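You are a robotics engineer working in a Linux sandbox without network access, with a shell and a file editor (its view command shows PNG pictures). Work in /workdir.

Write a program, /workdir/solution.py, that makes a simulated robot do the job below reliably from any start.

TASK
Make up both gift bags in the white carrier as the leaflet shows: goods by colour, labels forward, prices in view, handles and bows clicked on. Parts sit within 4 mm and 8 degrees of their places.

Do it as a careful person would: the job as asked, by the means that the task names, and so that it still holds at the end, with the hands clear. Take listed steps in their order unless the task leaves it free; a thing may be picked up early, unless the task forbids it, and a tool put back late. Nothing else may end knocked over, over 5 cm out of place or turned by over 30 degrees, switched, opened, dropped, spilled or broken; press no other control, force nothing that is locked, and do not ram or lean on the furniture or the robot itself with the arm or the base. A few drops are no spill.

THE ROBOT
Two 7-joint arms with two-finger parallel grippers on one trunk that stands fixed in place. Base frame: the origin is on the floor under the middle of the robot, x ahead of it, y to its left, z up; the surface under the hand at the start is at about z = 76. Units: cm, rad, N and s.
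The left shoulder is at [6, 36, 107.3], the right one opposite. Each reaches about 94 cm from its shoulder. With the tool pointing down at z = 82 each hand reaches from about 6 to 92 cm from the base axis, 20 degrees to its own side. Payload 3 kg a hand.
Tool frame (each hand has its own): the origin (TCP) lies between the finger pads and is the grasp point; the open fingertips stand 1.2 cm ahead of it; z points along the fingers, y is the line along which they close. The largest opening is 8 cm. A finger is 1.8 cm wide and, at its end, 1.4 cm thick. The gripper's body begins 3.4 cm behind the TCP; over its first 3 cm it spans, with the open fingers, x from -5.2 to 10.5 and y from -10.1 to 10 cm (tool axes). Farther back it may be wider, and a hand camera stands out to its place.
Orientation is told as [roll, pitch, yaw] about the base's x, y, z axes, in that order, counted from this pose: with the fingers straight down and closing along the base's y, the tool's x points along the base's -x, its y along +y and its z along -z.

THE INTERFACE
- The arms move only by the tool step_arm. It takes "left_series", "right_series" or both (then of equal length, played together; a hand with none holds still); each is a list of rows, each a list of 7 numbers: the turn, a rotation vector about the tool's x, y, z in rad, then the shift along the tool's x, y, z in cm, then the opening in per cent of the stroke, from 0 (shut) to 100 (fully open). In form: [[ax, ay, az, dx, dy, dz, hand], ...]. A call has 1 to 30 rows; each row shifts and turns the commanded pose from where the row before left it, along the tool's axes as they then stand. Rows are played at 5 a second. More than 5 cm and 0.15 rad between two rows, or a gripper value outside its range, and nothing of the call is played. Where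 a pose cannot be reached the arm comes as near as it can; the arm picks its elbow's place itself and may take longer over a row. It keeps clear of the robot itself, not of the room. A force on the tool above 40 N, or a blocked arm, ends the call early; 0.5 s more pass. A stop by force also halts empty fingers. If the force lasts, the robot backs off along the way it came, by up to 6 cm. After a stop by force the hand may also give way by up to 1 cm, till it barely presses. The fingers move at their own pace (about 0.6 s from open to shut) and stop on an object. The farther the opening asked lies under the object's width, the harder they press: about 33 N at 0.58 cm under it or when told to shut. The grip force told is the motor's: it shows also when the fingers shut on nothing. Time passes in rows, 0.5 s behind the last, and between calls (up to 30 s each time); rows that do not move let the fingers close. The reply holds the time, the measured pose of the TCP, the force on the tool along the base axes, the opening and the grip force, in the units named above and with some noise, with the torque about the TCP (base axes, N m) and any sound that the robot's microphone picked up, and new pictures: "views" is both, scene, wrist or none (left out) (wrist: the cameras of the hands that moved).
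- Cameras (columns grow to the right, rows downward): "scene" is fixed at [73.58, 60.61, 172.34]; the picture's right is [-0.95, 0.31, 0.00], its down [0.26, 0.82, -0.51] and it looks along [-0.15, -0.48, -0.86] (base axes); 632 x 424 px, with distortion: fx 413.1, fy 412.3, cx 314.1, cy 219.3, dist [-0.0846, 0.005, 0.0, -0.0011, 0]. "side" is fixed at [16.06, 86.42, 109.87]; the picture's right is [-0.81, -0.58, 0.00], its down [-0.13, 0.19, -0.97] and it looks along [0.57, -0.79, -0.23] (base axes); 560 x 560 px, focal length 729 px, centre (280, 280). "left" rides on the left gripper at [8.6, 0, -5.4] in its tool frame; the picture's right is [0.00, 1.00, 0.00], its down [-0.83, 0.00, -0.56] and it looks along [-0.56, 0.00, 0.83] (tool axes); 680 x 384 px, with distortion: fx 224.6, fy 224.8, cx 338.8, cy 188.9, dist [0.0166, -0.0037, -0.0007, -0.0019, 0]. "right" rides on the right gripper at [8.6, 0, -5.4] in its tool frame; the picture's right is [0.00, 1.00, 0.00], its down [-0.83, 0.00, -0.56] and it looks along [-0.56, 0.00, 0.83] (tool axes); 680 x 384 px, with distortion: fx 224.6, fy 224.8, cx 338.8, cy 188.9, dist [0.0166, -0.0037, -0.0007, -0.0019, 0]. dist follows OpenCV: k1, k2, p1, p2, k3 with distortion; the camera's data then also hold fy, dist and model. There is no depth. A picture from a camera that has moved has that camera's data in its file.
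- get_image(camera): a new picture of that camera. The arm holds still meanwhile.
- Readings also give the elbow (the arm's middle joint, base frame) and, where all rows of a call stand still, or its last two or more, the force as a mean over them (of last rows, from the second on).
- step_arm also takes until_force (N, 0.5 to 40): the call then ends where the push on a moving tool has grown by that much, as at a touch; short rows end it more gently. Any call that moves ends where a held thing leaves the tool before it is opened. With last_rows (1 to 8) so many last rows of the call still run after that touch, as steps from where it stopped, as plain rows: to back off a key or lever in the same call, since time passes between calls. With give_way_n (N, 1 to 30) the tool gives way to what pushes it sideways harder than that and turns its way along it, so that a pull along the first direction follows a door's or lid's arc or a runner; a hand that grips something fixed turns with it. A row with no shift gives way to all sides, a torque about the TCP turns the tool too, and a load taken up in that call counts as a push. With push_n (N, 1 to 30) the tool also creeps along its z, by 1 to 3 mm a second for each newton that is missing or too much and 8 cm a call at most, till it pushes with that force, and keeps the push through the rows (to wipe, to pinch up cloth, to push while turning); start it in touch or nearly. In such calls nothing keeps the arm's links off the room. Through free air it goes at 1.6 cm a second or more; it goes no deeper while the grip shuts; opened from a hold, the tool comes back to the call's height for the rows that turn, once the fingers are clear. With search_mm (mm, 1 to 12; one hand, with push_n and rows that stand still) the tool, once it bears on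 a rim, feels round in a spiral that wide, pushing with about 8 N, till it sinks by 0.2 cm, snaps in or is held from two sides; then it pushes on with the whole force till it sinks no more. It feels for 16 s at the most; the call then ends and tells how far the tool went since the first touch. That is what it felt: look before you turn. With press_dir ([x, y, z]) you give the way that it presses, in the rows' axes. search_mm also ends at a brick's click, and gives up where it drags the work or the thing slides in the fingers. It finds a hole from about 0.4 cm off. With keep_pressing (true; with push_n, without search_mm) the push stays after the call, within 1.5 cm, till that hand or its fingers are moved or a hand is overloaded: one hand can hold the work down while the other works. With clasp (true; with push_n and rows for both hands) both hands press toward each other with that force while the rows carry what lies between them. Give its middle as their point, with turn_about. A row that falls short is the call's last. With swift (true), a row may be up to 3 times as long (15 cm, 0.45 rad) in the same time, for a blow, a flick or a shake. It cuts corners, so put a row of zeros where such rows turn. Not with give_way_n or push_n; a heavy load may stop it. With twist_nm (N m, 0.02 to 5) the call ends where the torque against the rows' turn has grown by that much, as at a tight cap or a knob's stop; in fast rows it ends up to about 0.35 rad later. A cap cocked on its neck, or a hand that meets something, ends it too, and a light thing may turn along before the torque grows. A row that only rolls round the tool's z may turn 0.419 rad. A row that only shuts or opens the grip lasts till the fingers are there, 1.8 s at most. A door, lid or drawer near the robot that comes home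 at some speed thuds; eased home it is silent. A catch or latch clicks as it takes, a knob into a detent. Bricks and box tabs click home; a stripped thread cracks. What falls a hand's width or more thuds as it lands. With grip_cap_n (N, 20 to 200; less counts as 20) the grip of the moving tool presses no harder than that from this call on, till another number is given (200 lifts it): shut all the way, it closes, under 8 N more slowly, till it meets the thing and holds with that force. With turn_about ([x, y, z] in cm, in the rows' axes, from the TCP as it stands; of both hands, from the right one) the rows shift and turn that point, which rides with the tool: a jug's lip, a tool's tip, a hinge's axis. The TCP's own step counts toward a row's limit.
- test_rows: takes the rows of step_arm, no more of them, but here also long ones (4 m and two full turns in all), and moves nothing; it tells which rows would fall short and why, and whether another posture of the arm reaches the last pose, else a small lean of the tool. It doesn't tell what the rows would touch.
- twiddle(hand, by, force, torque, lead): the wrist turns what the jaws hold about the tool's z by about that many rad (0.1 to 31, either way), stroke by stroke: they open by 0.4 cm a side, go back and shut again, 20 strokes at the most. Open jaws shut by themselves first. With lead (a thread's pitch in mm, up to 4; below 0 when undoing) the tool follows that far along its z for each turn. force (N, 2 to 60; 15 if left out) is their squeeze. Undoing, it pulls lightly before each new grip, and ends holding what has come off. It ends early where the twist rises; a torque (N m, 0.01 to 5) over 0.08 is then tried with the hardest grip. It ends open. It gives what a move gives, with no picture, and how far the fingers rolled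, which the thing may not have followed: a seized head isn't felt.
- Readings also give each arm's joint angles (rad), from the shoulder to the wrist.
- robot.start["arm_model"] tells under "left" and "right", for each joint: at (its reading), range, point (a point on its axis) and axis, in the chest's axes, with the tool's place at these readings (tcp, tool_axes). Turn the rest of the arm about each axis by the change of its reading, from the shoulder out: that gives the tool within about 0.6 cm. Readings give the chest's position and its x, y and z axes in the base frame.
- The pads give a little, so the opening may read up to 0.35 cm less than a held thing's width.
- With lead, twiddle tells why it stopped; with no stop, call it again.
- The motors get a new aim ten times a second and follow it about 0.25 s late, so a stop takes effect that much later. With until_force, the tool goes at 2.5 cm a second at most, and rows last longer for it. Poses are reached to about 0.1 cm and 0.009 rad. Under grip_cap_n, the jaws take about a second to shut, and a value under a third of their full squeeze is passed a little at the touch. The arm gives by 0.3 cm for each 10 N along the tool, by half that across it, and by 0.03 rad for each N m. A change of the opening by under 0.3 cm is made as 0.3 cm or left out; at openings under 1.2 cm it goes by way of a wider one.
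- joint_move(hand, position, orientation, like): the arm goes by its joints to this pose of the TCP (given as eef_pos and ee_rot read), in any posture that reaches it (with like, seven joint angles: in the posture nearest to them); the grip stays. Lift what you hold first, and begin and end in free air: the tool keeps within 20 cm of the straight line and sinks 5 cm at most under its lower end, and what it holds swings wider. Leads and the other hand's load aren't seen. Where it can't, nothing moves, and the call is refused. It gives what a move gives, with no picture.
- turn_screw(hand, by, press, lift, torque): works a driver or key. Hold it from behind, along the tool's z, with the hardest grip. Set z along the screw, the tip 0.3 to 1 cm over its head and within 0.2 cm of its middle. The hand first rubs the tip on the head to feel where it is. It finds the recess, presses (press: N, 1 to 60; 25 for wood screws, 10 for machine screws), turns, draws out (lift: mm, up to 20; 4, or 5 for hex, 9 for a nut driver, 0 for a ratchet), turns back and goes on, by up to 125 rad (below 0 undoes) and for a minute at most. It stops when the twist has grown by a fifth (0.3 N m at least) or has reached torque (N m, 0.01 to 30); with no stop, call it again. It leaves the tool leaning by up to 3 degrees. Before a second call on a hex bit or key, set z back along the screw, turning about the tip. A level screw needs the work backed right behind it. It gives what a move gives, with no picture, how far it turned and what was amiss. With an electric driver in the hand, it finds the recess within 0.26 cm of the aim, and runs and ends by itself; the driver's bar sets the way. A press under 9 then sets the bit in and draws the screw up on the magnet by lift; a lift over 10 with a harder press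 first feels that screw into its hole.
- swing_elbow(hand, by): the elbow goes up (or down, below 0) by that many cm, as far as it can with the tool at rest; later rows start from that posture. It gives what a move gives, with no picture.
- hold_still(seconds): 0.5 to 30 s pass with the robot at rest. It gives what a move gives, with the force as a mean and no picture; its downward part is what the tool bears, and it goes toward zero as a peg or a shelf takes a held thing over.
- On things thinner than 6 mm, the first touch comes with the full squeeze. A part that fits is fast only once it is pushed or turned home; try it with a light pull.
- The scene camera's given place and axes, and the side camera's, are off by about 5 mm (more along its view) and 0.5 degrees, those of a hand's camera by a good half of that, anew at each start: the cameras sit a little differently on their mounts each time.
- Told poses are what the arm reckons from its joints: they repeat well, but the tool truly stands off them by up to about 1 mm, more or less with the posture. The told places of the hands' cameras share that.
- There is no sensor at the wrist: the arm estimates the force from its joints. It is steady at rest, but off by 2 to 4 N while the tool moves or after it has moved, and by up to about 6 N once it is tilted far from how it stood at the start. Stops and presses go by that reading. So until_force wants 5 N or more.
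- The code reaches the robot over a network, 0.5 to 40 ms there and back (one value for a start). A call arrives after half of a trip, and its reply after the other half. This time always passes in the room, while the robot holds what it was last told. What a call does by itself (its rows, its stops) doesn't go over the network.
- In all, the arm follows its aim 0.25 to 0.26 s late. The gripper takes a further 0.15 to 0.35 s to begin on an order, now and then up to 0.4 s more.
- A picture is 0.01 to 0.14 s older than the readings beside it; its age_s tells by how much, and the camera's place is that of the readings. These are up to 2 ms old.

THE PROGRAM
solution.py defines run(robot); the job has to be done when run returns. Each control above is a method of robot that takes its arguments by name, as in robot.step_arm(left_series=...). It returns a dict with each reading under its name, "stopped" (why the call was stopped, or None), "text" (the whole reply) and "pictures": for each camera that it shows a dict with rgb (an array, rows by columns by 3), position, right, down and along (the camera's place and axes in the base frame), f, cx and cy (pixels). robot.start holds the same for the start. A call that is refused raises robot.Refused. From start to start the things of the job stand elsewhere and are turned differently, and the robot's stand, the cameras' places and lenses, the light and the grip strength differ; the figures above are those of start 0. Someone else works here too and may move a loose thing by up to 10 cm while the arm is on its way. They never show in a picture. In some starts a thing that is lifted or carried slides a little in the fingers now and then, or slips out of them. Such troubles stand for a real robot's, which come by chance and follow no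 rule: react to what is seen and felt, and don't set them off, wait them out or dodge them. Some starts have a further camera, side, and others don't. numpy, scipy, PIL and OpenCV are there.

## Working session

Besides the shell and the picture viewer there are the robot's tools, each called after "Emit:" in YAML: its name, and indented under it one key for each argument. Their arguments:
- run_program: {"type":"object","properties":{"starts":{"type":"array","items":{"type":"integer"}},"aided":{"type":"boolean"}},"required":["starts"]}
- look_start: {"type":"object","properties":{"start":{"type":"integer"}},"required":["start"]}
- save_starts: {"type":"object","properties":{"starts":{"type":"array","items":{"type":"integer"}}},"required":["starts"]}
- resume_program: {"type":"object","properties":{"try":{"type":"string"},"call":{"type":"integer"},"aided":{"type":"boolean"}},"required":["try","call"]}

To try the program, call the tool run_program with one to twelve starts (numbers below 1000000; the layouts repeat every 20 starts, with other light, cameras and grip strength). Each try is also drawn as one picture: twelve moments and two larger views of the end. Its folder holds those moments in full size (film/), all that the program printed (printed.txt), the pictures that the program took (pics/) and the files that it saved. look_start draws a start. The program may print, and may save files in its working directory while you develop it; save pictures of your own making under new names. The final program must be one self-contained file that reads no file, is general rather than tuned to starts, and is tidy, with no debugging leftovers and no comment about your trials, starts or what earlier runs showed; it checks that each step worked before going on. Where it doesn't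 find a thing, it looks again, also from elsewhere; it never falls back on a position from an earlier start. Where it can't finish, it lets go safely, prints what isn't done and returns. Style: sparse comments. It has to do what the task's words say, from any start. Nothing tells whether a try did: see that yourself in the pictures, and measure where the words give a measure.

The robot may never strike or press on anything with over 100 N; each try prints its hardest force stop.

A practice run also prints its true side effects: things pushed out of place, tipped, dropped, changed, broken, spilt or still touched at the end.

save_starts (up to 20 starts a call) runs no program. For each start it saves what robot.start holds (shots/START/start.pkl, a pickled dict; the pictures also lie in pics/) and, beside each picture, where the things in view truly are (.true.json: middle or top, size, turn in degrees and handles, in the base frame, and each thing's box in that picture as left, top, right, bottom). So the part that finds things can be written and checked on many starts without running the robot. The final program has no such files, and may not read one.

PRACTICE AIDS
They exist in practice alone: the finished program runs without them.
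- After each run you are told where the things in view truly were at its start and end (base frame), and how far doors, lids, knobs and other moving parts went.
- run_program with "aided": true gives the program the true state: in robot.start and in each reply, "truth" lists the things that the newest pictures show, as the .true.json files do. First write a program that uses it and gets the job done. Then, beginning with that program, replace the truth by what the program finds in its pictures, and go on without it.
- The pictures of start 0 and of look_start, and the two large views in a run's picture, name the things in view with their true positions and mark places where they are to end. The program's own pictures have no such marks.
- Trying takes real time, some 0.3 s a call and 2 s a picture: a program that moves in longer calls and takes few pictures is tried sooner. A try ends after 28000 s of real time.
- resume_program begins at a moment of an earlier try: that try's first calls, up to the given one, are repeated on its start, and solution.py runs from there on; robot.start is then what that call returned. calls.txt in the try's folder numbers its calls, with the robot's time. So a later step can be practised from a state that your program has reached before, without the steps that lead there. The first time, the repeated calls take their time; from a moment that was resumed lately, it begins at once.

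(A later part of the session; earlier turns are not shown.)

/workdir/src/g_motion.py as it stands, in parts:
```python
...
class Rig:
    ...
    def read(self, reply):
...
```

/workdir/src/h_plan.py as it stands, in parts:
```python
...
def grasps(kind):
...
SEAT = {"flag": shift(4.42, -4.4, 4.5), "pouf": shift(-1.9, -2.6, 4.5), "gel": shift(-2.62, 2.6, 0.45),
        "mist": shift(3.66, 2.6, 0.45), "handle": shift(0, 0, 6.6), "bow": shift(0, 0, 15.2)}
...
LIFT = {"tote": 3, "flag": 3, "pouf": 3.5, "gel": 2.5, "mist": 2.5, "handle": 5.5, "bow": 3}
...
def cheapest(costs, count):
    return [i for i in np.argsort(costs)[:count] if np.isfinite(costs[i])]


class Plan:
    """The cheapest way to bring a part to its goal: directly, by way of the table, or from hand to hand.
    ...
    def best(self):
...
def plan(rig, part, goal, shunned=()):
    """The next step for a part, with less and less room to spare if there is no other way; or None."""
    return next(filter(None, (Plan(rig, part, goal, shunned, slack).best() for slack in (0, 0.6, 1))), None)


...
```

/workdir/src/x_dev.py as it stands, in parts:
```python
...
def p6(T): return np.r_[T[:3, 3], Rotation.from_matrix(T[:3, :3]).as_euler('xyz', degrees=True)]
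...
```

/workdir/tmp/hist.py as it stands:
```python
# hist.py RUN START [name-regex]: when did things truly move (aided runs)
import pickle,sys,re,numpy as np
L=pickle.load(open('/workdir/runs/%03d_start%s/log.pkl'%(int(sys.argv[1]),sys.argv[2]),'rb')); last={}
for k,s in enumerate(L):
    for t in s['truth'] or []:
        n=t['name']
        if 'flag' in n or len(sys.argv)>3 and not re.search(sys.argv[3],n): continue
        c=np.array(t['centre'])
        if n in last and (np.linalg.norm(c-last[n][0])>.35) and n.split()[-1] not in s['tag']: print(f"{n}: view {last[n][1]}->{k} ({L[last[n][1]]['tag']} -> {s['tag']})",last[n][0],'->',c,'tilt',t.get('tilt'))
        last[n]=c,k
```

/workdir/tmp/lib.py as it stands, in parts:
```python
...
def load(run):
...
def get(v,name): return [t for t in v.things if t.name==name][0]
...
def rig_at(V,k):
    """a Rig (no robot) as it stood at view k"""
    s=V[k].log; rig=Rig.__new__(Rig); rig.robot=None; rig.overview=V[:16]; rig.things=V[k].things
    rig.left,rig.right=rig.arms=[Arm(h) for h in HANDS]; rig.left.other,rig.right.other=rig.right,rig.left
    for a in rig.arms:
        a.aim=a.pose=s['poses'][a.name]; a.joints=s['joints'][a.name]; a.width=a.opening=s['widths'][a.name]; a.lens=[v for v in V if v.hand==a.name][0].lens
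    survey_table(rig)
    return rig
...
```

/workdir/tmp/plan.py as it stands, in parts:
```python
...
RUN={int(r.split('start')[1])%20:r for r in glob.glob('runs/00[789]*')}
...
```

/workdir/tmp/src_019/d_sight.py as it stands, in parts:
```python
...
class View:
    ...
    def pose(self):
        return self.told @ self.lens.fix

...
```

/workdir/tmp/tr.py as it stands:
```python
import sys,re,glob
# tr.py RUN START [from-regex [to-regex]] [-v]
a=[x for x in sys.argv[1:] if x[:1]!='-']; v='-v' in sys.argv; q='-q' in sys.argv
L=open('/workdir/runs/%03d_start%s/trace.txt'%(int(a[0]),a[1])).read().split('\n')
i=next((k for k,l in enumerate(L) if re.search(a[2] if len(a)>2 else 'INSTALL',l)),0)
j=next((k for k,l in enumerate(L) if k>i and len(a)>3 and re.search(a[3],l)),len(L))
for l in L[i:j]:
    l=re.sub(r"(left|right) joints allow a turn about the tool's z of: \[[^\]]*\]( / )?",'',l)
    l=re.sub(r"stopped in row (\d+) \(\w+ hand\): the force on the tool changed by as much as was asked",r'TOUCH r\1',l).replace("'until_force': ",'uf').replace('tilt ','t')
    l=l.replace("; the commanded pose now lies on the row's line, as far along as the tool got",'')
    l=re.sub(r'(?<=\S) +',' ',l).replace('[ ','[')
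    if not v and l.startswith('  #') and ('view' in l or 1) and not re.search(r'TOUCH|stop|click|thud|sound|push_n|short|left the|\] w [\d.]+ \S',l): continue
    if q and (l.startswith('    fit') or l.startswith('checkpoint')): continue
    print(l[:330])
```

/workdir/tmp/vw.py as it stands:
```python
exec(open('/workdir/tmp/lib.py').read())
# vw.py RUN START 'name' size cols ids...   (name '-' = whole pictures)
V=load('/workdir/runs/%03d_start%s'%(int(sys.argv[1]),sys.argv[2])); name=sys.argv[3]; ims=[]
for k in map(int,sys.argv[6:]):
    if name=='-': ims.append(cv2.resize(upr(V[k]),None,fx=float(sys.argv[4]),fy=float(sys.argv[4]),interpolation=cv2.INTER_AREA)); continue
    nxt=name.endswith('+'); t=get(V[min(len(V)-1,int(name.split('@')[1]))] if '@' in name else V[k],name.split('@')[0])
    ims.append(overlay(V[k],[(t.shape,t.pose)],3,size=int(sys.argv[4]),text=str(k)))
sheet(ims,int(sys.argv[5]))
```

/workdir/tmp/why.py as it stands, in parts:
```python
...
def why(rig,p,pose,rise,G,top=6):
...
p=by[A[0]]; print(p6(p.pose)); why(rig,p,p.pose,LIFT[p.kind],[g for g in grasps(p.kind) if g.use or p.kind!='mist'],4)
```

```bash
cd /workdir && python - <<'E'
import glob,re
for f in sorted(glob.glob('runs/0[12][0-9]_*/trace.txt')):
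    L=open(f).read().split('\n'); ctx=''
    for i,l in enumerate(L):
        if re.match(r' (\w+ )?\w+ (seat|hand_over|rest|fetch)',l): ctx=l[:60]; st=i
        if 'left the tool' in l and not any('DROP' in x for x in L[i-4:i]):
            prev=[x for x in L[:i] if x.startswith('  #') and 'view' not in x][-2:]
            print(f.split('/')[1],ctx); 
            for x in prev+[l]: print('     ',re.sub(r'\s+',' ',x)[:130])
E
```

```text
018_start65  orange bow rest
       #454 1000.6 r 2 [ 65.28 -26.56 78.53] F [ 0.7 -0.9 0.8] w 3.61 
       #455 1002.1 r 5 [ 65.26 -26.56 81.39] F [-1.2 -0.6 -2.7] w 3.59 
       #456 1006.5 r 30 [ 61.02 -28.79 93. ] F [-0.8 -0.2 0.3] w 0.0 stopped in row 11 (right hand): the held thing left the tool; the c
018_start65  orange bow rest
       #455 1002.1 r 5 [ 65.26 -26.56 81.39] F [-1.2 -0.6 -2.7] w 3.59 
       #456 1006.5 r 30 [ 61.02 -28.79 93. ] F [-0.8 -0.2 0.3] w 0.0 stopped in row 11 (right hand): the held thing left the tool; the c
       !! rest Trouble stopped in row 11 (right hand): the held thing left the tool; the commanded pose is now the measured one
018_start79  purple bow fetch left rest c11.9 w6.7 [1.58 0.77 2.32|74.0 
       #457 1004.0 l 8 {'until_force': 7} [ 55.54 -10.79 80.54] F [-0.4 1.5 1.6] w 8.01 
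       #458 1006.0 l 7 {'until_force': 6} [ 55.97 -11.13 79.13] F [-0.7 1.2 2.3] w 8.01 
       #459 1007.3 l 2 [ 55.97 -11.14 79.15] F [-0.8 1.3 2.5] w 0.65 stopped in row 2 (left hand): the held thing left the tool; the com
019_start82  flag fetch left seat c1.3 w4.2 [0.00 -0.05 8.19|180.0 15.0 
       #153 293.7 l 7 {'until_force': 6} [85.55 29.18 84.96] F [-0.4 0.6 0.7] w 6.01 
       #154 295.5 l 2 [85.56 29.18 84.94] F [-0.4 0.6 0.7] w 4.19 
       #155 297.0 l 5 [85.54 29.19 87.92] F [ 0.9 2.1 -0.4] w 3.2 stopped in row 5 (left hand): the held thing left the tool; the comman
019_start82  flag fetch left seat c1.3 w4.2 [0.00 -0.05 8.19|180.0 15.0 
       #154 295.5 l 2 [85.56 29.18 84.94] F [-0.4 0.6 0.7] w 4.19 
       #155 297.0 l 5 [85.54 29.19 87.92] F [ 0.9 2.1 -0.4] w 3.2 stopped in row 5 (left hand): the held thing left the tool; the comman
       !! fetch Trouble stopped in row 5 (left hand): the held thing left the tool; the commanded pose is now the measured one
019_start86  purple pouf fetch left seat c0.7 w3.7 [0.00 0.00 7.80|180.0
       #169 344.9 l 7 {'until_force': 6} [61.14 32.62 84.46] F [-1.3 0.5 -1.2] w 5.4 
       #170 346.4 l 2 [61.13 32.62 84.45] F [-1.3 0.2 -1.2] w 3.68 
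       #171 347.6 l 5 [61.12 32.6 87.62] F [-1. -0.9 -1.1] w 0.0 stopped in row 5 (left hand): the held thing left the tool; the command
019_start86  purple pouf fetch left seat c0.7 w3.7 [0.00 0.00 7.80|180.0
       #170 346.4 l 2 [61.13 32.62 84.45] F [-1.3 0.2 -1.2] w 3.68 
       #171 347.6 l 5 [61.12 32.6 87.62] F [-1. -0.9 -1.1] w 0.0 stopped in row 5 (left hand): the held thing left the tool; the command
       !! fetch Trouble stopped in row 5 (left hand): the held thing left the tool; the commanded pose is now the measured one
019_start86  purple pouf fetch left seat c0.7 w3.7 [0.00 0.00 7.80|180.0
       #214 435.4 l 6 {'until_force': 6} [61.11 33.35 84.55] F [-1. 0.6 -0.3] w 5.4 
       #215 437.2 l 2 [61.12 33.36 84.55] F [-1. 0.5 -0.5] w 3.61 
       #216 438.8 l 5 [61.04 33.4 88.05] F [-0.2 0.6 -2.6] w 2.63 stopped in row 5 (left hand): the held thing left the tool; the comman
019_start86  purple pouf fetch left seat c0.7 w3.7 [0.00 0.00 7.80|180.0
       #215 437.2 l 2 [61.12 33.36 84.55] F [-1. 0.5 -0.5] w 3.61 
       #216 438.8 l 5 [61.04 33.4 88.05] F [-0.2 0.6 -2.6] w 2.63 stopped in row 5 (left hand): the held thing left the tool; the comman
       !! fetch Trouble stopped in row 5 (left hand): the held thing left the tool; the commanded pose is now the measured one
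019_start98  purple pouf seat
       #185 393.4 l 2 [63.38 22.65 84.56] F [-0.4 -1.3 2.2] w 3.61 
       #186 394.9 l 5 [63.44 22.63 88.02] F [ 0. -0.6 1.5] w 3.61 
       #187 397.1 l 18 [70.59 12.12 94.09] F [ 0.2 -1.2 0.5] w 0.55 stopped in row 8 (left hand): the held thing left the tool; the comm
019_start98  purple pouf seat
       #186 394.9 l 5 [63.44 22.63 88.02] F [ 0. -0.6 1.5] w 3.61 
       #187 397.1 l 18 [70.59 12.12 94.09] F [ 0.2 -1.2 0.5] w 0.55 stopped in row 8 (left hand): the held thing left the tool; the comm
       !! seat Trouble stopped in row 8 (left hand): the held thing left the tool; the commanded pose is now the measured one
020_start106  purple bow fetch left rest c16.9 w5.7 [2.40 0.79 4.76|-114.
       #816 1866.8 l 7 {'until_force': 7} [ 60.91 -11.23 79.94] F [-3.5 -1.8 1.3] w 7.26 
       #817 1868.7 l 7 {'until_force': 6} [ 61.39 -10.68 78.5 ] F [-3.2 -2.2 1.3] w 7.26 
       #818 1870.5 l 2 [ 61.42 -10.78 78.79] F [-4.2 -0.3 1.4] w 0.0 stopped in row 2 (left hand): the held thing left the tool; the com
020_start106  purple bow fetch right rest c14.5 w4.7 [3.49 0.91 4.42|105.
       #911 2107.1 r 7 {'until_force': 7} [61.36 -9.26 79.49] F [1.2 0.5 0.4] w 6.18 
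       #912 2108.9 r 6 {'until_force': 6} [61.63 -9.34 78.09] F [0.5 1.1 0.6] w 6.18 
       #913 2110.7 r 2 [61.62 -9.36 78.08] F [ 1.8 0.3 -0.3] w 0.0 stopped in row 2 (right hand): the held thing left the tool; the comm
020_start106  purple bow fetch right rest c14.3 w5.8 [1.80 0.77 1.57|65.9
       #1002 2363.4 r 8 {'until_force': 7} [62.63 -6.39 79.02] F [ 1.5 -0.7 1.1] w 7.41 stops so far: 1, the hardest at 40 N
       #1003 2365.3 r 6 {'until_force': 6} [62.94 -5.96 77.74] F [1. 1.1 3. ] w 7.38 stops so far: 1, the hardest at 40 N
       #1004 2366.6 r 2 [62.89 -5.92 77.6 ] F [0.8 0.6 1.6] w 1.29 stops so far: 1, the hardest at 40 N / stopped in row 2 (right hand):
020_start110  orange bow fetch right rest c12.3 w6.7 [-1.96 0.80 3.14|90.
       #902 1909.5 r 7 {'until_force': 7} [ 72.56 -22.33 81.3 ] F [-0.2 1.6 2.4] w 8.0 
       #903 1911.4 r 7 {'until_force': 6} [ 72.79 -22.25 79.75] F [-0.7 0.2 3.2] w 8.0 
       #904 1913.0 r 2 [ 72.89 -22.19 80.02] F [-2.2 -0.3 5.3] w 4.33 stopped in row 2 (right hand): the held thing left the tool; the c
020_start113  purple bow fetch left rest c14.0 w4.9 [-2.80 0.80 4.09|-90.
       #519 1121.5 l 7 {'until_force': 7} [58.29 -1.59 79.65] F [-0.2 0.5 1.4] w 6.44 
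       #520 1123.4 l 7 {'until_force': 6} [58.32 -1.71 78.13] F [-0.1 0.6 0.1] w 6.44 
       #521 1124.6 l 2 [58.31 -1.73 78.11] F [-0.5 -0.4 -0.1] w 1.4 stopped in row 2 (left hand): the held thing left the tool; the comm
```

```bash
cd /workdir && export OMP_NUM_THREADS=1 OPENBLAS_NUM_THREADS=1 && for s in 100 102; do python tmp/tr.py 20 $s 'DROP purple pouf' 'GEL INSTALL' | grep -v "^  #" | cut -c1-170 | grep "pouf" | head -12; done; python tmp/tr.py 20 110 'DROP orange pouf' 'GEL INSTALL' | grep -v "^  #" | cut -c1-170 | grep "orange pouf" | head -24; cat tmp/t6.py; cat tmp/why.py
```

```text
   DROP purple pouf [64.17 19.23 88.13|-0.4 -0.5 -88.1]
 purple pouf seek
    fit [46, 47, 48, 49, 50] purple pouf s0.06/0.04 n7 d [-0.00 -0.00 -0.00|0.0 0.0 0.0] err [-5.2 -3.35 14.56] yaw 107.0 t0.6/93 LOST
    fit [54, 56, 57, 55, 58, 49, 53, 47] purple pouf s0.08/0.09 n47 d [-0.00 -0.00 -0.00|0.0 0.0 0.0] err [-5.2 -3.35 14.56] yaw 107.0 t0.6/93 LOST
    find purple pouf True s0.85 [70.32 27.18 80.54|-93.1 30.9 164.2] err [-0.21 0.12 0.13] yaw -0.8 t92.6/93
 purple pouf inspect
    find purple pouf False s0.46 err [-0.21 0.12 0.13] yaw -0.8 t92.6/93
    fit [67, 68, 69, 70, 71] purple pouf s0.67/0.67 n238 d [0.01 0.00 0.02|0.2 0.1 0.3] err [-0.22 0.11 0.13] yaw -1.0 t92.6/93 
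 purple pouf seek
    fit [72, 73, 74, 75, 76] purple pouf s0.88/0.87 n306 d [-0.02 -0.03 -0.02|0.0 -0.4 -1.5] err [-0.21 0.13 0.17] yaw -0.5 t92.3/93 
 purple pouf inspect
    find purple pouf False s0.46 err [-0.21 0.13 0.17] yaw -0.5 t92.3/93
   DROP purple pouf [72.00 18.56 90.46|-0.1 -1.6 -121.6]
 purple pouf seek
    fit [46, 47, 48, 49, 50] purple pouf s0.05/0.05 n8 d [0.00 0.00 0.00|0.0 0.0 0.0] err [5.13 6.76 18.98] yaw -149.6 t1.6/82 LOST
    fit [54, 58, 57, 55, 53, 51, 65, 47] purple pouf s0.10/0.10 n56 d [0.00 0.00 0.00|0.0 0.0 0.0] err [5.13 6.76 18.98] yaw -149.6 t1.6/82 LOST
    find purple pouf True s0.90 [64.64 15.99 77.22|80.2 6.2 28.3] err [-0.14 0.14 0.01] yaw 0.3 t80.2/82
 purple pouf inspect
    find purple pouf True s0.80 [64.64 15.90 77.27|80.7 6.3 28.7] err [-0.1 0.06 0.01] yaw 0.7 t80.7/82
 purple pouf seek
    fit [72, 73, 74, 75, 76] purple pouf s0.92/0.90 n276 d [0.02 -0.07 -0.10|0.6 1.2 1.8] err [-0.14 0.14 -0.07] yaw 2.2 t81.4/82 
 purple pouf inspect
    find purple pouf True s0.78 [64.65 15.92 77.27|80.7 5.7 28.5] err [-0.12 0.07 0. ] yaw 0.5 t80.8/82
 purple pouf seek
   DROP orange pouf [76.23 -4.53 92.58|-0.5 -0.4 -85.6]
 orange pouf seek
    fit [57, 58, 59, 60, 61] orange pouf s0.06/0.10 n17 d [0.00 0.00 -0.00|0.0 0.0 0.0] err [0.93 3.72 14.47] yaw -42.7 t0.6/72 LOST
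    fit [59, 75, 68, 64, 74, 66, 69, 70] orange pouf s0.06/0.06 n25 d [0.00 0.00 -0.00|0.0 0.0 0.0] err [0.93 3.72 14.47] yaw -42.7 t0.6/72 LOST
    find orange pouf False s0.47 err [0.93 3.72 14.47] yaw -42.7 t0.6/72
   !! seek Trouble the orange pouf was not found
 = orange pouf None False real 925s
 orange pouf seek
    find orange pouf True s0.86 [91.04 16.67 75.32|-0.0 -0.0 112.8] unfaced err [15.64 24.87 -4.78] yaw 155.8 t0.0/72
 orange pouf inspect
    find orange pouf False s0.00 unfaced err [15.64 24.87 -4.78] yaw 155.8 t0.0/72
    fit [] orange pouf s0.00/0.00 n0 d [0.00 0.00 -0.00|0.0 0.0 0.0] err [15.64 24.87 -4.78] yaw 155.8 t0.0/72 LOST
   !! inspect Astray the orange pouf is not where it was
 orange pouf seek
    fit [112, 113, 114, 115, 116] orange pouf s0.00/0.68/0.00 n0 d [0.00 0.00 -0.00|0.0 0.0 0.0] err [15.64 24.87 -4.78] yaw 155.8 t0.0/72 LOST
    fit [116, 112, 114, 113, 115, 122, 121, 123] orange pouf s0.00/0.66/0.75 n12 d [0.17 0.16 0.03|-0.1 -0.0 -14.2] err [15.46 24.96 -4.75] yaw 141.6 t0.1/72 
 orange pouf inspect
    find orange pouf False s0.00 unfaced err [15.46 24.96 -4.75] yaw 141.6 t0.1/72
    fit [] orange pouf s0.00/0.00 n0 d [-0.00 -0.00 -0.00|0.0 0.0 0.0] err [15.46 24.96 -4.75] yaw 141.6 t0.1/72 LOST
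 orange pouf seek
    fit [133, 134, 135, 136, 137] orange pouf s0.81/0.76 n7 d [-0.02 0.13 -0.03|0.0 0.0 0.2] err [15.33 24.92 -4.78] yaw 141.8 t0.1/72 
 orange pouf inspect
    find orange pouf False s0.00 unfaced err [15.33 24.92 -4.78] yaw 141.8 t0.1/72
    fit [] orange pouf s0.00/0.00 n0 d [-0.00 0.00 -0.00|0.0 0.0 0.0] err [15.33 24.92 -4.78] yaw 141.8 t0.1/72 LOST
import sys; sys.argv=['x','none']
exec(open('tmp/plan.py').read())
G=grasps('pouf'); print(len(G), [(p6(g.frame).round(1)[:3].tolist()) for g in G if g.use and g.width<5][::2])
for run,k in (('019_start98',77),('019_start86',102)):
    V=load('/workdir/runs/'+run); rig=rig_at(V,k); p=get(V[k],'purple pouf')
    P=Plan(rig,p,get(V[k],'purple tote').pose@SEAT['pouf'],(),0)
    for a in (0,1):
        for i in cheapest(P.now[a],5):
            print(run,'LR'[a],'%.1f'%P.now[a,i],p6(G[i].frame),G[i].width,'fits',sum(P.fits(i,j) for j in cheapest(P.last[1-a],14)),'/',len(cheapest(P.last[1-a],14)), 'other', sum(P.fits(i,j) for j in range(len(G))))
    print(P.passes())
import sys; A=sys.argv[1:]; __name__='x'
exec(open('tmp/plan.py').read())
def why(rig,p,pose,rise,G,top=6):
    for arm in rig.arms:
        sp=rig.space(arm,p,alone=True); R=[]; T=pose@np.array([g.frame for g in G]); idx=np.nonzero(T[:,2,2]<.3)[0]
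        sol=[postures(arm.name,X,.08) for X in (T[idx],shift(0,0,rise)@T[idx],T[idx]@shift(0,0,-6))]; ok=np.all([o for q,o in sol],0); ar=np.min([sp.arm_room(q) for q,o in sol],0)
        print(arm.name,'reachable',ok.sum(),'of',len(idx))
        for i,a in zip(idx[ok],ar[ok]):
            g,U=G[i],T[i]; F=fingers(round(g.opening,1))
            tips=min(sp.room(U@shift(0,0,-d),F) for d in (0,2)); palm=min(sp.room(W,PALM) for W in (U,U@shift(0,0,-6),moved(U,(0,0,rise))))
            R.append((min(tips-.12,palm-.5,a-.5),i,tips,palm,a))
        for _,i,tips,palm,a in sorted(R)[::-1][:top]:
            g,U=G[i],T[i]; who=lambda sh:min(rig.known(p)+rig.fences,key=lambda t:min(sh.clearance(W,apply(t.pose,t.shape.skin)) for W in (U,U@shift(0,0,-6)))).name
            print('   #%d u%d w%.1f tips %.2f(%s) palm %.2f(%s) arm %.1f'%(i,g.use,g.width,tips,who(fingers(round(g.opening,1))),palm,who(PALM),a),'z',U[:3,2],'y',U[:3,1],U[:3,3])
# why.py 'orange bow' LAYOUT [early]
rig,by=world(int(A[1]))
for k in ('tote','flag','pouf','gel','mist','handle','bow'):
    for c in (('orange','purple') if k in('tote','flag','pouf') else COLOURS):
        if len(A)>2: break
        p=by[c+' '+k]
        if p.name==A[0]: A.append('x'); break
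        p.pose=by['carrier'].pose@POCKETS[COLOURS.index(c)] if k=='tote' else by[c+(' handle' if k=='bow' else ' tote')].pose@SEAT[k]
p=by[A[0]]; print(p6(p.pose)); why(rig,p,p.pose,LIFT[p.kind],[g for g in grasps(p.kind) if g.use or p.kind!='mist'],4)
```

```bash
cd /workdir && export OMP_NUM_THREADS=1 OPENBLAS_NUM_THREADS=1 && cat tmp/plan.py && cat > tmp/why2.py <<'E'
import sys; A=sys.argv[1:]; sys.argv=['x','none']; __name__='x'
exec(open('tmp/plan.py').read())
exec(open('tmp/why.py').read().split('# why.py')[0].split('\n',2)[2])
# why2.py RUN START VIEW name host
V=load('/workdir/runs/%03d_start%s'%(int(A[0]),A[1])); k=int(A[2]); rig=rig_at(V,k); p=get(V[k],A[3]); print(p6(p.pose))
G=grasps(p.kind); why(rig,p,p.pose,LIFT[p.kind],G,5)
goal=get(V[k],A[4]).pose@SEAT[p.kind]
for sl in (0,1):
    P=Plan(rig,p,goal,(),sl); print('slack',sl,'now',np.isfinite(P.now).sum(1),'last',np.isfinite(P.last).sum(1),P.best())
    for a in (0,1):
        for i in cheapest(P.now[a],4):
            print('LR'[a],'%.1f'%P.now[a,i],p6(G[i].frame),G[i].width,'fits',sum(P.fits(i,j) for j in cheapest(P.last[1-a],14)),'/',len(cheapest(P.last[1-a],14)), 'other', sum(P.fits(i,j) for j in range(len(G))))
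E
python tmp/why2.py 20 100 77 'purple pouf' 'purple tote' | cut -c1-200; python tmp/why2.py 20 102 77 'purple pouf' 'purple tote' | cut -c1-200; python tmp/vw.py 20 100 'purple pouf@77' 300 5 67 68 69 70 71; cp tmp/o.png tmp/o1.png;  python tmp/vw.py 20 102 'purple pouf@77' 300 5 67 68 69 70 71; python -c "
import cv2,numpy as np
cv2.imwrite('tmp/o.png',np.vstack([cv2.imread('tmp/o1.png'),cv2.imread('tmp/o.png')]))"
```

```text
exec(open('tmp/lib.py').read())
RUN={int(r.split('start')[1])%20:r for r in glob.glob('runs/00[789]*')}
def world(s):
    rig=Rig(type('R',(),{'start':pickle.load(open(f'shots/{s}/start.pkl','rb'))})); rig.overview=load(RUN[s])[:16]
    D=[Thing(*t[:3]) for t in pickle.load(open(f'tmp/det{s}.pkl','rb'))]; T=[Thing(*t) for t in pickle.load(open(f'tmp/true{s}.pkl','rb'))]
    rig.things=T+[t for t in D if t.kind in('leaflet','tray','board')]; survey_table(rig)
    for t in T:
        if t.kind=='flag': t.pose=upright(*t.pose[:3,3],heading(t.pose[:3,0]))
        if t.kind=='bow' or t.kind=='mist' and not standing(t.pose):
            t.pose=[d for d in D if d.name==t.name][0].pose
            if t.kind=='mist': t.pose=t.pose@turn(EZ,heading(t.pose[2,:2])-90)
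    for f,c in zip(sorted([t for t in T if t.kind=='flag'],key=lambda t:t.pose[0,3]),('orange','purple')): f.name=c+' flag'
    return rig,{t.name:t for t in rig.things}
def simulate(rig,p,goal):
    txt=''
    for _ in range(8):
        st=plan(rig,p,goal)
        if st is None: txt+='!!NONE'; break
        if not p.holder: txt+='%s(%.1f w%.1f%s)'%(st.arm.name[0].upper(),st.cost,st.grasp.width,'~'*(st.grasp.use==SHIFTS)); a,g=st.arm,st.grasp
        elif st.action=='seat': break
        elif st.action=='rest':
            p.holder.load=None; p.holder=None; p.pose=st.pose; txt+='_%d,%d%s_'%(*p.middle[:2],'' if standing(p.pose) else 'ly')
            if goal is None and standing(p.pose): break
            continue
        else: p.holder.load=None; a,g=p.holder.other,st.taken; p.pose=st.pose; txt+='>'+a.name[0].upper()+'%.0f'%np.degrees(np.arccos(-g.frame[2,2]))
        p.holder=a; a.load=p; a.grasp=g; a.grip=inv(g.frame)
    if p.holder: p.holder.load=None; p.holder=None
    return txt
if __name__=='__main__':
  for s in map(int,sys.argv[2:]):
    rig,by=world(s); out=[]; t0=time.time()
    for p in rig.things:
        if p.kind=='mist' and not standing(p.pose) and (sys.argv[1]=='all' or 'mist' in sys.argv[1]): out.append('early '+simulate(rig,p,None))
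    for k in ('tote','flag','pouf','gel','mist','handle','bow'):
        for c in (('orange','purple') if k in('tote','flag','pouf') else COLOURS):
            p=by[c+' '+k]; goal=by['carrier'].pose@POCKETS[COLOURS.index(c)] if k=='tote' else by[c+(' handle' if k=='bow' else ' tote')].pose@SEAT[k]
            if sys.argv[1]=='all' or k in sys.argv[1]: out.append(c[0]+'.'+k[:2]+' '+simulate(rig,p,goal))
            p.pose=goal
    print(s,'%.0fs e%d'%(time.time()-t0,rig.brink),' '.join(o for o in out),flush=True)
[ 70.31  27.18  80.56 -92.68  29.72 164.53]
left reachable 121 of 222
   #83 u1 w7.0 tips 0.06(tray) palm 0.50(tray) arm 12.0 z [ 0.49 -0.09 -0.87] y [0.87 0.03 0.49] [68.77 22.9  81.15]
   #43 u1 w7.0 tips -0.17(tray) palm 0.43(tray) arm 12.0 z [ 0.49 -0.09 -0.87] y [ 0.84 -0.23  0.5 ] [68.77 22.9  81.15]
   #42 u1 w7.0 tips -0.17(tray) palm 0.43(tray) arm 12.0 z [ 0.49 -0.09 -0.87] y [-0.84  0.23 -0.5 ] [68.77 22.9  81.15]
   #45 u1 w7.0 tips -0.18(tray) palm 0.23(tray) arm 13.1 z [ 0.38 -0.41 -0.83] y [ 0.84 -0.23  0.5 ] [68.87 23.19 81.12]
   #44 u1 w7.0 tips -0.18(tray) palm 0.23(tray) arm 13.1 z [ 0.38 -0.41 -0.83] y [-0.84  0.23 -0.5 ] [68.87 23.19 81.12]
right reachable 37 of 222
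   #81 u1 w7.0 tips 0.05(tray) palm 0.01(tray) arm 11.4 z [ 0.47  0.26 -0.85] y [0.87 0.03 0.49] [68.79 22.59 81.14]
   #69 u1 w7.0 tips -0.21(tray) palm -0.00(tray) arm 10.8 z [ 0.47  0.26 -0.85] y [0.87 0.03 0.49] [69.12 22.77 80.54]
   #41 u1 w7.0 tips -0.08(tray) palm -0.14(tray) arm 2.5 z [ 0.54  0.25 -0.8 ] y [ 0.84 -0.23  0.5 ] [68.72 22.6  81.1 ]
   #40 u1 w7.0 tips -0.08(tray) palm -0.16(purple tote) arm 3.1 z [ 0.54  0.25 -0.8 ] y [-0.84  0.23 -0.5 ] [68.72 22.6  81.1 ]
   #109 u1 w7.0 tips -0.36(tray) palm -0.30(tray) arm 3.8 z [ 0.61  0.22 -0.76] y [ 0.75 -0.47  0.47] [68.66 22.63 81.06]
slack 0 now [0 0] last [17  7] None
slack 1 now [3 0] last [20 10] None
L 4.1 [  0.   -0.9   4.5 -90.  -90.    0. ] 7 fits 0 / 10 other 0
L 4.1 [  0.   -0.9   4.5 -90.   90.    0. ] 7 fits 0 / 10 other 0
L 4.3 [  0.   -0.9   4.5 -90.   75.    0. ] 7 fits 0 / 10 other 0
[64.52 15.94 77.24 81.38  4.7  30.24]
left reachable 78 of 208
   #59 u1 w7.0 tips 0.44(carrier) palm -0.51(purple tote) arm 12.1 z [ 0.33 -0.68 -0.66] y [-0.86 -0.5   0.08] [66.51 12.74 78.51]
   #60 u1 w7.0 tips 0.33(carrier) palm -1.44(purple tote) arm 11.8 z [ 0.18 -0.45 -0.87] y [ 0.86  0.5  -0.08] [66.65 12.53 78.7 ]
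   #61 u1 w7.0 tips 0.33(carrier) palm -1.44(purple tote) arm 9.3 z [ 0.18 -0.45 -0.87] y [-0.86 -0.5   0.08] [66.65 12.53 78.7 ]
   #50 u1 w7.0 tips 0.16(carrier) palm -1.49(purple tote) arm 11.1 z [ 0.18 -0.45 -0.87] y [ 0.86  0.5  -0.08] [66.77 12.22 78.09]
   #51 u1 w7.0 tips 0.16(carrier) palm -1.49(purple tote) arm 8.7 z [ 0.18 -0.45 -0.87] y [-0.86 -0.5   0.08] [66.77 12.22 78.09]
right reachable 41 of 208
   #63 u1 w7.0 tips 0.15(carrier) palm -2.25(purple tote) arm 16.9 z [ 0.01 -0.17 -0.99] y [-0.86 -0.5   0.08] [66.8  12.28 78.8 ]
   #62 u1 w7.0 tips 0.15(carrier) palm -2.25(purple tote) arm 16.8 z [ 0.01 -0.17 -0.99] y [ 0.86  0.5  -0.08] [66.8  12.28 78.8 ]
   #53 u1 w7.0 tips 0.07(carrier) palm -2.31(purple tote) arm 16.2 z [ 0.01 -0.17 -0.99] y [-0.86 -0.5   0.08] [66.81 12.16 78.11]
   #52 u1 w7.0 tips 0.07(carrier) palm -2.31(purple tote) arm 16.1 z [ 0.01 -0.17 -0.99] y [ 0.86  0.5  -0.08] [66.81 12.16 78.11]
   #55 u1 w7.0 tips -0.26(purple tote) palm -2.69(purple tote) arm 4.5 z [-0.17  0.13 -0.98] y [-0.86 -0.5   0.08] [66.84 12.1  78.11]
slack 0 now [0 0] last [17  0] None
slack 1 now [0 0] last [20  0] None<sys>:0: UserWarning: Gimbal lock detected. Setting third angle to zero since it is not possible to uniquely determine all angles.
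```

View /workdir/tmp/o.png

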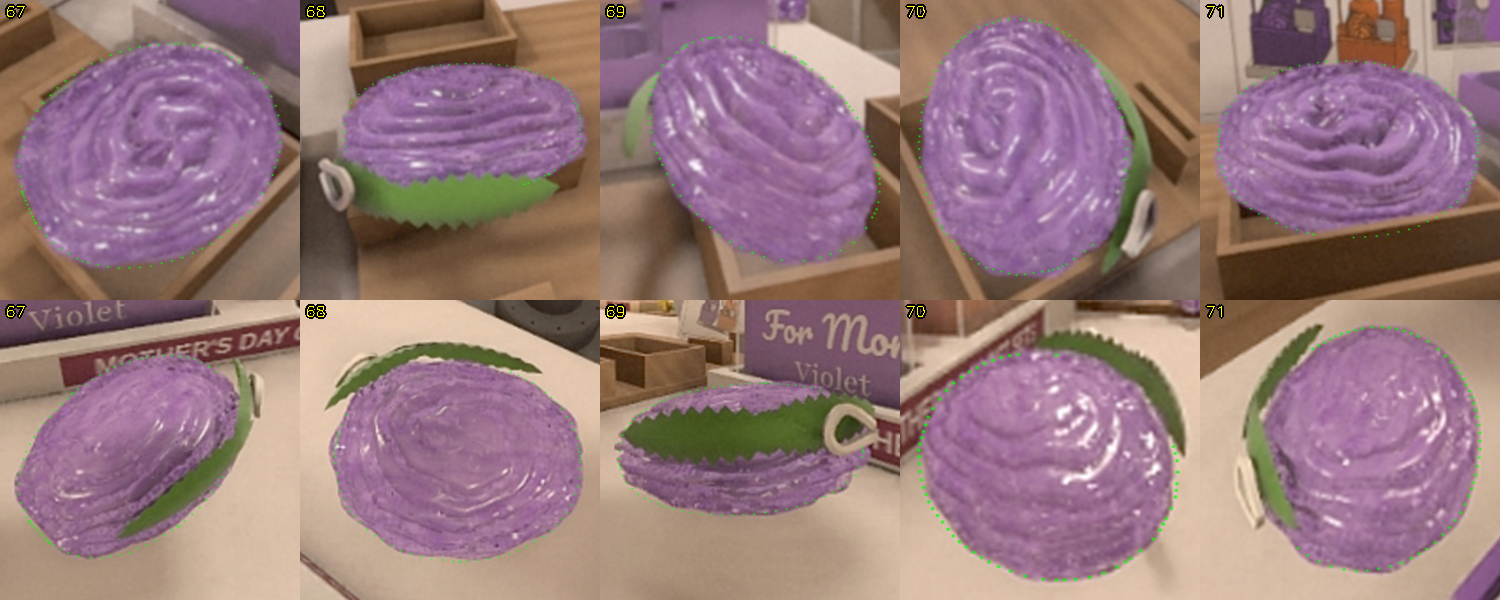

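```bash
cd /workdir && python tmp/tr.py 20 104 'DROP flag' 'GEL INSTALL' | cut -c1-170 | grep "flag\|TOUCH" | head -40; python tmp/hist.py 20 104 | grep -i flag | head
```

```text
   DROP flag [81.46 22.05 92.28|-0.9 -0.2 -90.4]
 flag seek
    fit [41, 42, 43, 44, 45] flag s0.65/0.62 n142 d [0.20 -0.22 0.15|-0.1 -0.0 0.6] err [0.58 -0.04 17.62] yaw 0.2 t1.0/5 
 flag fetch left seat c1.0 w4.2 [0.00 0.00 7.40|180.0 7.5 -90.0]
    fit [46] flag s0.29 n39 d [0.00 -0.00 -0.00|0.0 0.0 0.0] err [0.58 -0.04 17.62] yaw 0.2 t1.0/5 LOST
   !! fetch Astray the flag is not where it was
 flag seek
    fit [47, 48, 49, 50, 51] flag s0.55/0.54 n117 d [0.06 -0.05 0.07|-0.1 0.1 2.5] err [0.53 -0.1 17.69] yaw 2.7 t1.1/5 
 flag fetch left seat c1.0 w4.2 [0.00 0.00 7.40|180.0 7.5 -90.0]
    fit [52] flag s0.31 n43 d [0.00 -0.00 0.00|0.0 0.0 0.0] err [0.53 -0.1 17.69] yaw 2.7 t1.1/5 LOST
   !! fetch Astray the flag could not be taken
 flag seek
    fit [53, 54, 55, 56, 57] flag s0.61/0.65 n193 d [-0.01 -0.14 0.02|-0.2 -0.0 -2.0] err [0.39 -0.1 17.71] yaw 0.7 t1.2/5 
 flag fetch left seat c1.1 w4.2 [0.00 0.00 7.40|180.0 -15.0 90.0]
    fit [58] flag s0.61 n56 d [0.18 -0.15 0.03|0.0 0.1 -0.3] err [0.24 -0.28 17.74] yaw 0.5 t1.2/5 
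   !! fetch Astray the flag could not be taken
 = flag [-18.25 14.19 12.92|-0.9 -0.3 -1.2] False real 848s
  #228 476.9 l 10 {uf6} [68.82 9.39 88.49] F [0.3 -0.5 1.9] w 3.86 TOUCH r8
 flag fetch left pass c9.3 w4.2 [0.00 0.00 7.40|180.0 7.5 -90.0]
    fit [65] flag s0.28 n41 d [-0.00 0.00 -0.00|0.0 0.0 0.0] err [0.24 -0.28 17.74] yaw 0.5 t1.2/5 LOST
   !! fetch Astray the flag is not where it was
 flag seek
    fit [66, 67, 68, 69, 70] flag s0.54/0.61 n230 d [-0.08 0.04 0.08|0.0 0.5 -0.8] err [0.28 -0.21 17.82] yaw -0.4 t1.3/5 
 flag fetch left pass c9.3 w4.2 [0.00 0.00 7.40|180.0 7.5 -90.0]
    fit [71] flag s0.29 n40 d [-0.00 -0.00 -0.00|0.0 0.0 0.0] err [0.28 -0.21 17.82] yaw -0.4 t1.3/5 LOST
   !! fetch Astray the flag could not be taken
 flag seek
    fit [72, 73, 74, 75, 76] flag s0.52/0.53 n196 d [-0.08 0.02 0.11|0.7 0.1 0.1] err [0.31 -0.13 17.93] yaw -0.2 t0.6/5 
 flag fetch left seat c5.0 w0.2 [0.00 0.00 8.20|180.0 0.0 180.0]
    fit [77] flag s0.54 n64 d [-0.06 -0.29 -0.01|-0.4 0.0 -0.1] err [0.01 -0.07 17.93] yaw -0.3 t1.0/5 
   !! fetch Astray the flag could not be taken
 flag seek
    fit [78, 79, 80, 81, 82] flag s0.53/0.54 n179 d [-0.01 0.00 0.05|1.2 0.4 -1.7] err [0.02 -0.06 17.98] yaw -2.1 t0.8/5 
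 flag fetch left seat c5.6 w0.2 [0.00 0.00 8.20|180.0 0.0 0.0]
    fit [83] flag s0.53 n64 d [0.03 0.06 0.00|-0.2 -0.0 -1.0] err [0.08 -0.09 17.98] yaw -3.1 t0.8/5 
   !! fetch Astray the flag could not be taken
 flag seek
    fit [84, 85, 86, 87, 88] flag s0.58/0.48 n159 d [0.00 -0.05 0.01|0.8 0.2 0.1] err [0.03 -0.09 17.99] yaw -3.0 t1.3/5 
 flag fetch left seat c5.9 w0.2 [0.00 0.00 8.20|180.0 0.0 180.0]
    fit [89] flag s0.57 n67 d [-0.02 -0.37 -0.00|-0.3 0.0 -0.6] err [-0.34 -0.04 17.98] yaw -3.5 t1.1/5 
```

```bash
cd /workdir && for s in 111 113; do python tmp/tr.py 20 $s 'DROP flag' 'GEL INSTALL' | cut -c1-170 | grep "flag" | head -6; done;  python tmp/vw.py 20 111 - 0.62 3 $(python tmp/tr.py 20 111 'DROP flag' | grep -m1 -o 'fit \[[0-9, ]*\]' | tr -dc '0-9 ' | cut -d' ' -f2-4); cp tmp/o.png tmp/o1.png; python tmp/vw.py 20 113 - 0.62 3 $(python tmp/tr.py 20 113 'DROP flag' | grep -m1 -o 'fit \[[0-9, ]*\]' | tr -dc '0-9 ' | cut -d' ' -f2-4); python -c "
import cv2,numpy as np
cv2.imwrite('tmp/o.png',np.vstack([cv2.imread('tmp/o1.png'),cv2.imread('tmp/o.png')]))"
```

```text
   DROP flag [76.88 22.33 92.56|-3.7 -0.6 -88.9]
 flag seek
    fit [104, 105, 106, 107, 108] flag s0.45/0.42 n122 d [-0.00 0.00 0.00|0.0 0.0 0.0] err [-2.29 3.03 21.23] yaw -125.4 t3.7/105 LOST
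    fit [105, 108, 116, 112, 113, 111, 109, 115] flag s0.37/0.38 n410 d [-0.00 0.00 0.00|0.0 0.0 0.0] err [-2.29 3.03 21.23] yaw -125.4 t3.7/105 LOST
    find flag False s0.17 err [-2.29 3.03 21.23] yaw -125.4 t3.7/105
   !! seek Trouble the flag was not found
   DROP flag [75.16 25.50 93.39|-2.1 0.1 -89.8]
 flag seek
    fit [41, 42, 43, 44, 45] flag s0.46/0.53 n111 d [-0.00 0.00 -0.00|0.0 0.0 0.0] err [-4.32 3.21 22.53] yaw 55.2 t2.1/95 LOST
    fit [43, 49, 53, 51, 48, 50, 46, 52] flag s0.41/0.41 n405 d [-0.00 0.00 -0.00|0.0 0.0 0.0] err [-4.32 3.21 22.53] yaw 55.2 t2.1/95 LOST
    find flag False s0.01 err [-4.32 3.21 22.53] yaw 55.2 t2.1/95
   !! seek Trouble the flag was not found
```

View /workdir/tmp/o.png

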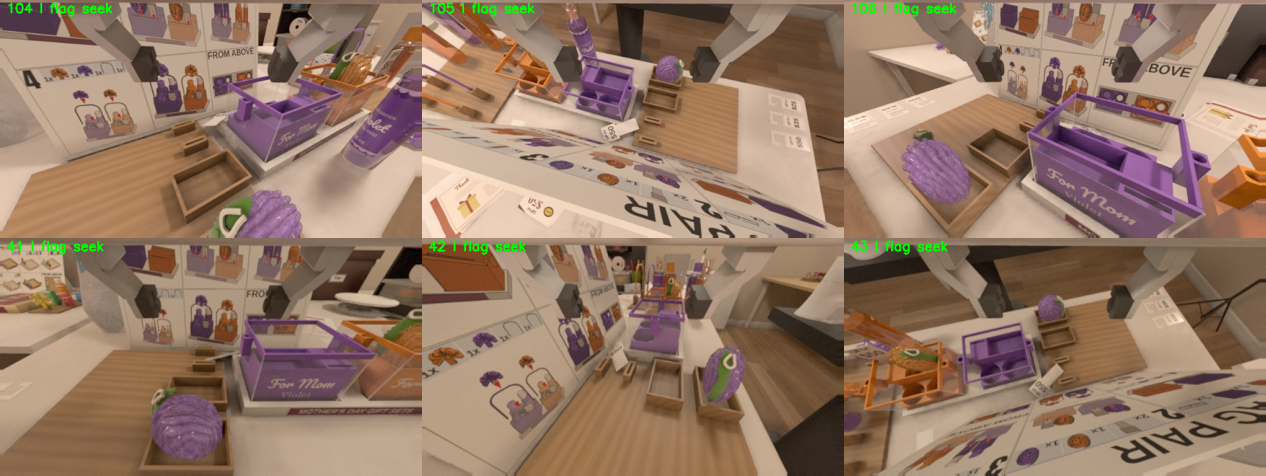

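```bash
cd /workdir && export OMP_NUM_THREADS=1 OPENBLAS_NUM_THREADS=1 && python tmp/hist.py 20 115 | cut -c1-170 | head -24; python tmp/tr.py 20 115 'PURPLE TOTE INSTALL' 'FLAG INSTALL' | cut -c1-170 | head -40
```

```text
purple gift tote: view 109->110 (orange pouf fetch -> orange pouf hand_over) [65.3 14.5 81.7] -> [65.9 14.6 82.5] tilt 8
purple rose pouf: view 215->216 (purple pouf seat -> flag fetch) [62.6 15.7 93.1] -> [53.7 10.3 80.6] tilt 0
purple rose pouf: view 255->256 (purple pouf seat -> purple gel fetch) [62.4 16.  92.7] -> [54.2 12.  80.6] tilt 0
citrus shower gel: view 304->305 (purple mist fetch -> purple mist seek) [70.   0.  85.9] -> [69.5  0.1 85.9] tilt 0
orange rose pouf: view 304->305 (purple mist fetch -> purple mist seek) [65.  -1.5 86.1] -> [64.3 -0.6 86.1] tilt 0
orange clip bow: view 304->305 (purple mist fetch -> purple mist seek) [ 68.7 -22.9  78.2] -> [ 63.5 -25.1  78.2] tilt 82
violet shower gel: view 382->383 (purple gel seat -> purple mist seek) [67.3 17.6 98.6] -> [54.   2.1 84.5] tilt 0
purple tote handle: view 500->501 (purple handle seat -> orange bow inspect) [ 64.3  14.5 101.5] -> [ 75.9 -27.8  85. ] tilt 1
violet body mist: view 516->517 (orange bow inspect -> orange bow fetch) [ 72.6 -26.9  79.6] -> [ 73.4 -27.5  79.6] tilt 86
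PURPLE TOTE INSTALL
checkpoint 134
 purple tote fetch left seat c2.5 w0.3 [6.30 2.20 7.20|180.0 0.0 -90.0]
    fit [49] purple tote s0.65 n534 d [-0.03 0.03 0.03|0.0 -0.0 0.0] err [-0.07 -0.15 0.07] yaw 0.3 t0.2/0 
 purple tote seat
    fit [50, 51, 52] purple tote s0.54/0.54/0.54 n831 d [-0.07 0.00 -0.04|-0.3 -0.1 0.1] err [-0.05 -0.03 -0.01] yaw -0.3 t0.3/0 
    fit [50, 51, 52] carrier s0.89/0.90/0.89 n1337 d [0.03 -0.01 0.02|-0.2 0.0 0.0] err [0.01 -0.08 0.04] yaw 0.3 t0.2/0 
  #156 363.5 l 10 {uf6} [68.25 8.29 84.35] F [1.2 -1. -0.5] w 0.29 TOUCH r7
   height 0.02
 purple tote verify
    fit [53, 54] purple tote s0.62/0.62/0.62 n893 d [0.02 -0.02 -0.01|-0.1 -0.1 0.2] err [-0.02 -0.13 0.05] yaw 0.4 t0.3/0 
    fit [53, 54] carrier s0.92/0.92/0.92 n756 d [0.00 0.01 0.00|0.2 -0.1 -0.0] err [0.02 -0.08 0.04] yaw 0.3 t0.2/0 
 = purple tote [0.02 -0.05 0.02|-0.5 0.1 0.1] True real 778s
```

```bash
cd /workdir && export OMP_NUM_THREADS=1 OPENBLAS_NUM_THREADS=1 && python tmp/tr.py 20 115 'DROP orange pouf' 'PURPLE POUF INSTALL' -v | cut -c1-150 | grep -v "view\|fit \[.*\] \(leaflet\|carrier\|flag\|purple [gmhb]\|orange [gmhb]\)" | awk '/ fetch /{f=1} f' | head -60; python tmp/vw.py 20 115 - 0.62 3 109 110 111
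```

```text
 orange pouf fetch left pass c7.1 w4.0 [-2.76 0.00 4.01|0.0 80.0 0.0]
  #315 696.5 l 19 [62.35 14.77 93.94] F [0.4 -1.2 -2.1] w 5.41 
    fit [109] orange pouf s0.60 n32 d [-0.01 0.10 0.07|-0.3 -0.0 -0.1] err [-0.11 0.04 0.11] yaw 11.1 t108.0/109 
  #317 697.8 l 3 [62.48 14.91 92.43] F [-0.2 -0.6 1. ] w 5.41 
  #318 699.7 l 7 {uf7} [62.45 15.26 89.54] F [0.7 -0.1 0.6] w 5.41 
  #319 701.6 l 7 {uf6} [62.46 15.6 88.01] F [1.3 -1.1 1.1] w 5.41 
  #320 703.5 l 2 [62.56 15.54 88.12] F [-1. 0.2 1.6] w 3.33 
  #321 705.6 l 5 [62.51 15.54 91.46] F [0.2 1.1 -3.6] w 2.85 
  #322 706.7 l 3 [62.52 15.53 91.46] F [0.2 1. -3.6] w 2.85 
 orange pouf hand_over left pass c3.6 w4.0 [-2.86 0.06 3.96|-2.3 80.0 -2.4]
  #323 711.2 l 18 [57.06 1.69 100.5 ] F [0.6 0.4 -0.4] w 2.85 
  #325 715.5 r 18 [55.69 -7.77 105.15] F [3.9 0.5 0.9] w 8.0 
  #327 722.3 r 30 [42.79 5.75 93.72] F [2.9 -0.8 -0.4] w 8.0 
  #328 724.0 r 6 [46.9 4.29 94.56] F [4.6 -0.4 1.3] w 8.0 
    fit [110, 111, 112] orange pouf s0.61/0.64 n122 d [0.40 0.14 0.05|-2.5 0.8 1.2] err [-0.05 0.49 0.05] yaw -16.1 t34.7/33 
  #330 730.9 r 30 [51.35 -6.94 109.52] F [2.8 -0.8 1.2] w 5.41 
  #331 732.6 r 6 [53.41 -5.28 106.08] F [3.4 -0.1 1.8] w 5.41 
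    fit [113, 114] orange pouf s0.52 n61 d [0.01 -0.03 0.10|0.4 0.0 0.1] err [-0.11 0.46 0.02] yaw -16.0 t34.7/33 
  #334 733.9 r 3 [53.78 -4.53 104.97] F [2.9 -0.6 2.2] w 5.41 
  #335 735.8 r 7 {uf7} [54.52 -3.09 102.53] F [3.6 -0.4 2.4] w 5.41 
  #336 737.7 r 7 {uf6} [54.93 -2.27 101.28] F [3.3 0.3 2.2] w 5.41 
  #337 739.6 r 2 [55.12 -2.49 101.26] F [8. -2.1 1.5] w 3.9 
  #338 741.4 l 2 [56.95 1.72 100.46] F [1.2 0.6 0.9] w 5.44 
  #339 743.1 l 6 [59.95 6.33 102.89] F [0.1 1.3 0.4] w 5.44 
  #340 744.2 r 3 [54.93 -2.28 101.26] F [3.6 0.6 1.7] w 3.9 
 orange pouf seat
  #341 749.3 l 21 [40.04 43.91 112.07] F [0.3 -0.3 -1.4] w 5.44 
  #342 752.7 r 14 [65.06 -1.54 94.8 ] F [1.7 -0.5 0.7] w 3.9 
  #344 756.8 l 17 [63.15 10.54 94.71] F [-0.3 -0.5 1.4] w 8.0 
  #346 764.9 l 30 [40.86 42.81 107.79] F [-0.6 0.2 0.6] w 8.0 
  #347 771.5 l 30 [49.06 17.18 95.49] F [-4.4 -2.8 -0.2] w 8.0 
  #348 775.2 l 16 [49.62 -1.99 88.29] F [-2.6 -1.5 0.6] w 8.0 
    fit [115, 116, 117] orange pouf s0.46/0.54/0.55/0.55 n114 d [0.44 0.33 -0.03|-3.6 3.3 12.2] err [0.02 -0.06 -0.24] yaw -0.4 t4.3/4 
    fit [115, 116, 117] orange tote s0.60/0.60/0.60 n963 d [-0.03 -0.01 0.02|-0.5 -0.2 -0.2] err [-0.09 -0.13 0.05] yaw 0.3 t0.1/0 
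  #350 777.6 r 3 [65.05 -1.58 94.81] F [2.1 0.1 -0.5] w 3.9 
 orange pouf seat
  #351 784.5 l 30 [46.34 42.36 103.32] F [-1.6 -2.1 -0.9] w 8.0 
  #352 789.2 l 21 [40.06 43.96 112.06] F [-0.4 1.9 -1.4] w 8.0 
  #353 790.8 r 5 [64.6 -0.99 94.83] F [2.9 -1. -0.9] w 3.9 
  #355 794.9 l 17 [66.46 16.23 100.55] F [0.2 1.2 -0.4] w 8.0 
  #357 802.6 l 30 [40.05 41.6 108.33] F [0.4 -0.1 -0.1] w 8.0 
  #358 809.1 l 30 [42.86 16.42 100.27] F [-4.3 -0.9 -1.4] w 8.0 
  #359 813.5 l 19 [49.69 -1.94 88.21] F [-1.6 -2.2 -0.5] w 8.0 
    fit [118, 119, 120] orange pouf s0.54/0.59/0.52/0.54 n104 d [-0.08 -0.02 0.05|0.2 -0.1 -0.0] err [-0.06 -0.01 -0.15] yaw -0.6 t0.6/6 
    fit [118, 119, 120] orange tote s0.64/0.64/0.64 n1079 d [-0.08 -0.00 0.02|-0.1 -0.1 0.2] err [-0.1 -0.05 0.07] yaw 0.4 t0.1/0 
  #361 815.5 r 2 [64.68 -1.03 94.9 ] F [0.4 -1.5 -0.3] w 3.9 
  #362 816.5 r 2 {uf6} [64.63 -1. 94.9 ] F [0.6 -1.2 -0.4] w 3.9 
  #363 818.4 r 7 {uf6} [64.75 -1.03 92.19] F [1.9 -2.1 0. ] w 3.9 
  #364 819.7 r 4 {uf6} [64.7 -1.07 91.4 ] F [1.2 -2.4 0.4] w 3.9 
  #365 821.7 r 7 {uf6} [64.66 -1.01 90.16] F [2.4 -1.1 0.7] w 3.9 
  #366 822.8 r 3 {uf6} [64.65 -1.08 89.22] F [2.6 -0.7 0.5] w 3.9 
  #367 825.1 r 10 {uf6} [64.73 -1. 88.44] F [1.8 -0.9 0.7] w 3.9 TOUCH r8
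   height -0.08
  #368 826.4 r 2 [64.73 -1. 88.44] F [1.6 -1.1 0.4] w 5.38 
  #369 828.3 r 7 [64.23 -0.76 94.38] F [3.1 -0.7 -0.6] w 5.38 
 orange pouf verify
    fit [121, 122] orange pouf s0.78/0.58/0.78 n85 d [0.39 0.02 0.03|0.3 -2.0 1.3] err [0. 0.02 -0.02] yaw 0.9 t2.0/0 
    fit [121, 122] orange tote s0.75/0.75/0.75 n775 d [-0.02 -0.02 0.01|0.0 -0.1 -0.1] err [-0.13 -0.04 0.08] yaw 0.3 t0.1/0 
  #372 835.4 l 30 [42.1 37.48 99.98] F [-3.1 -3.1 -4. ] w 8.0 
  #373 840.8 l 24 [40. 43.87 112.2 ] F [1.4 -0.3 -0.7] w 8.0 
```

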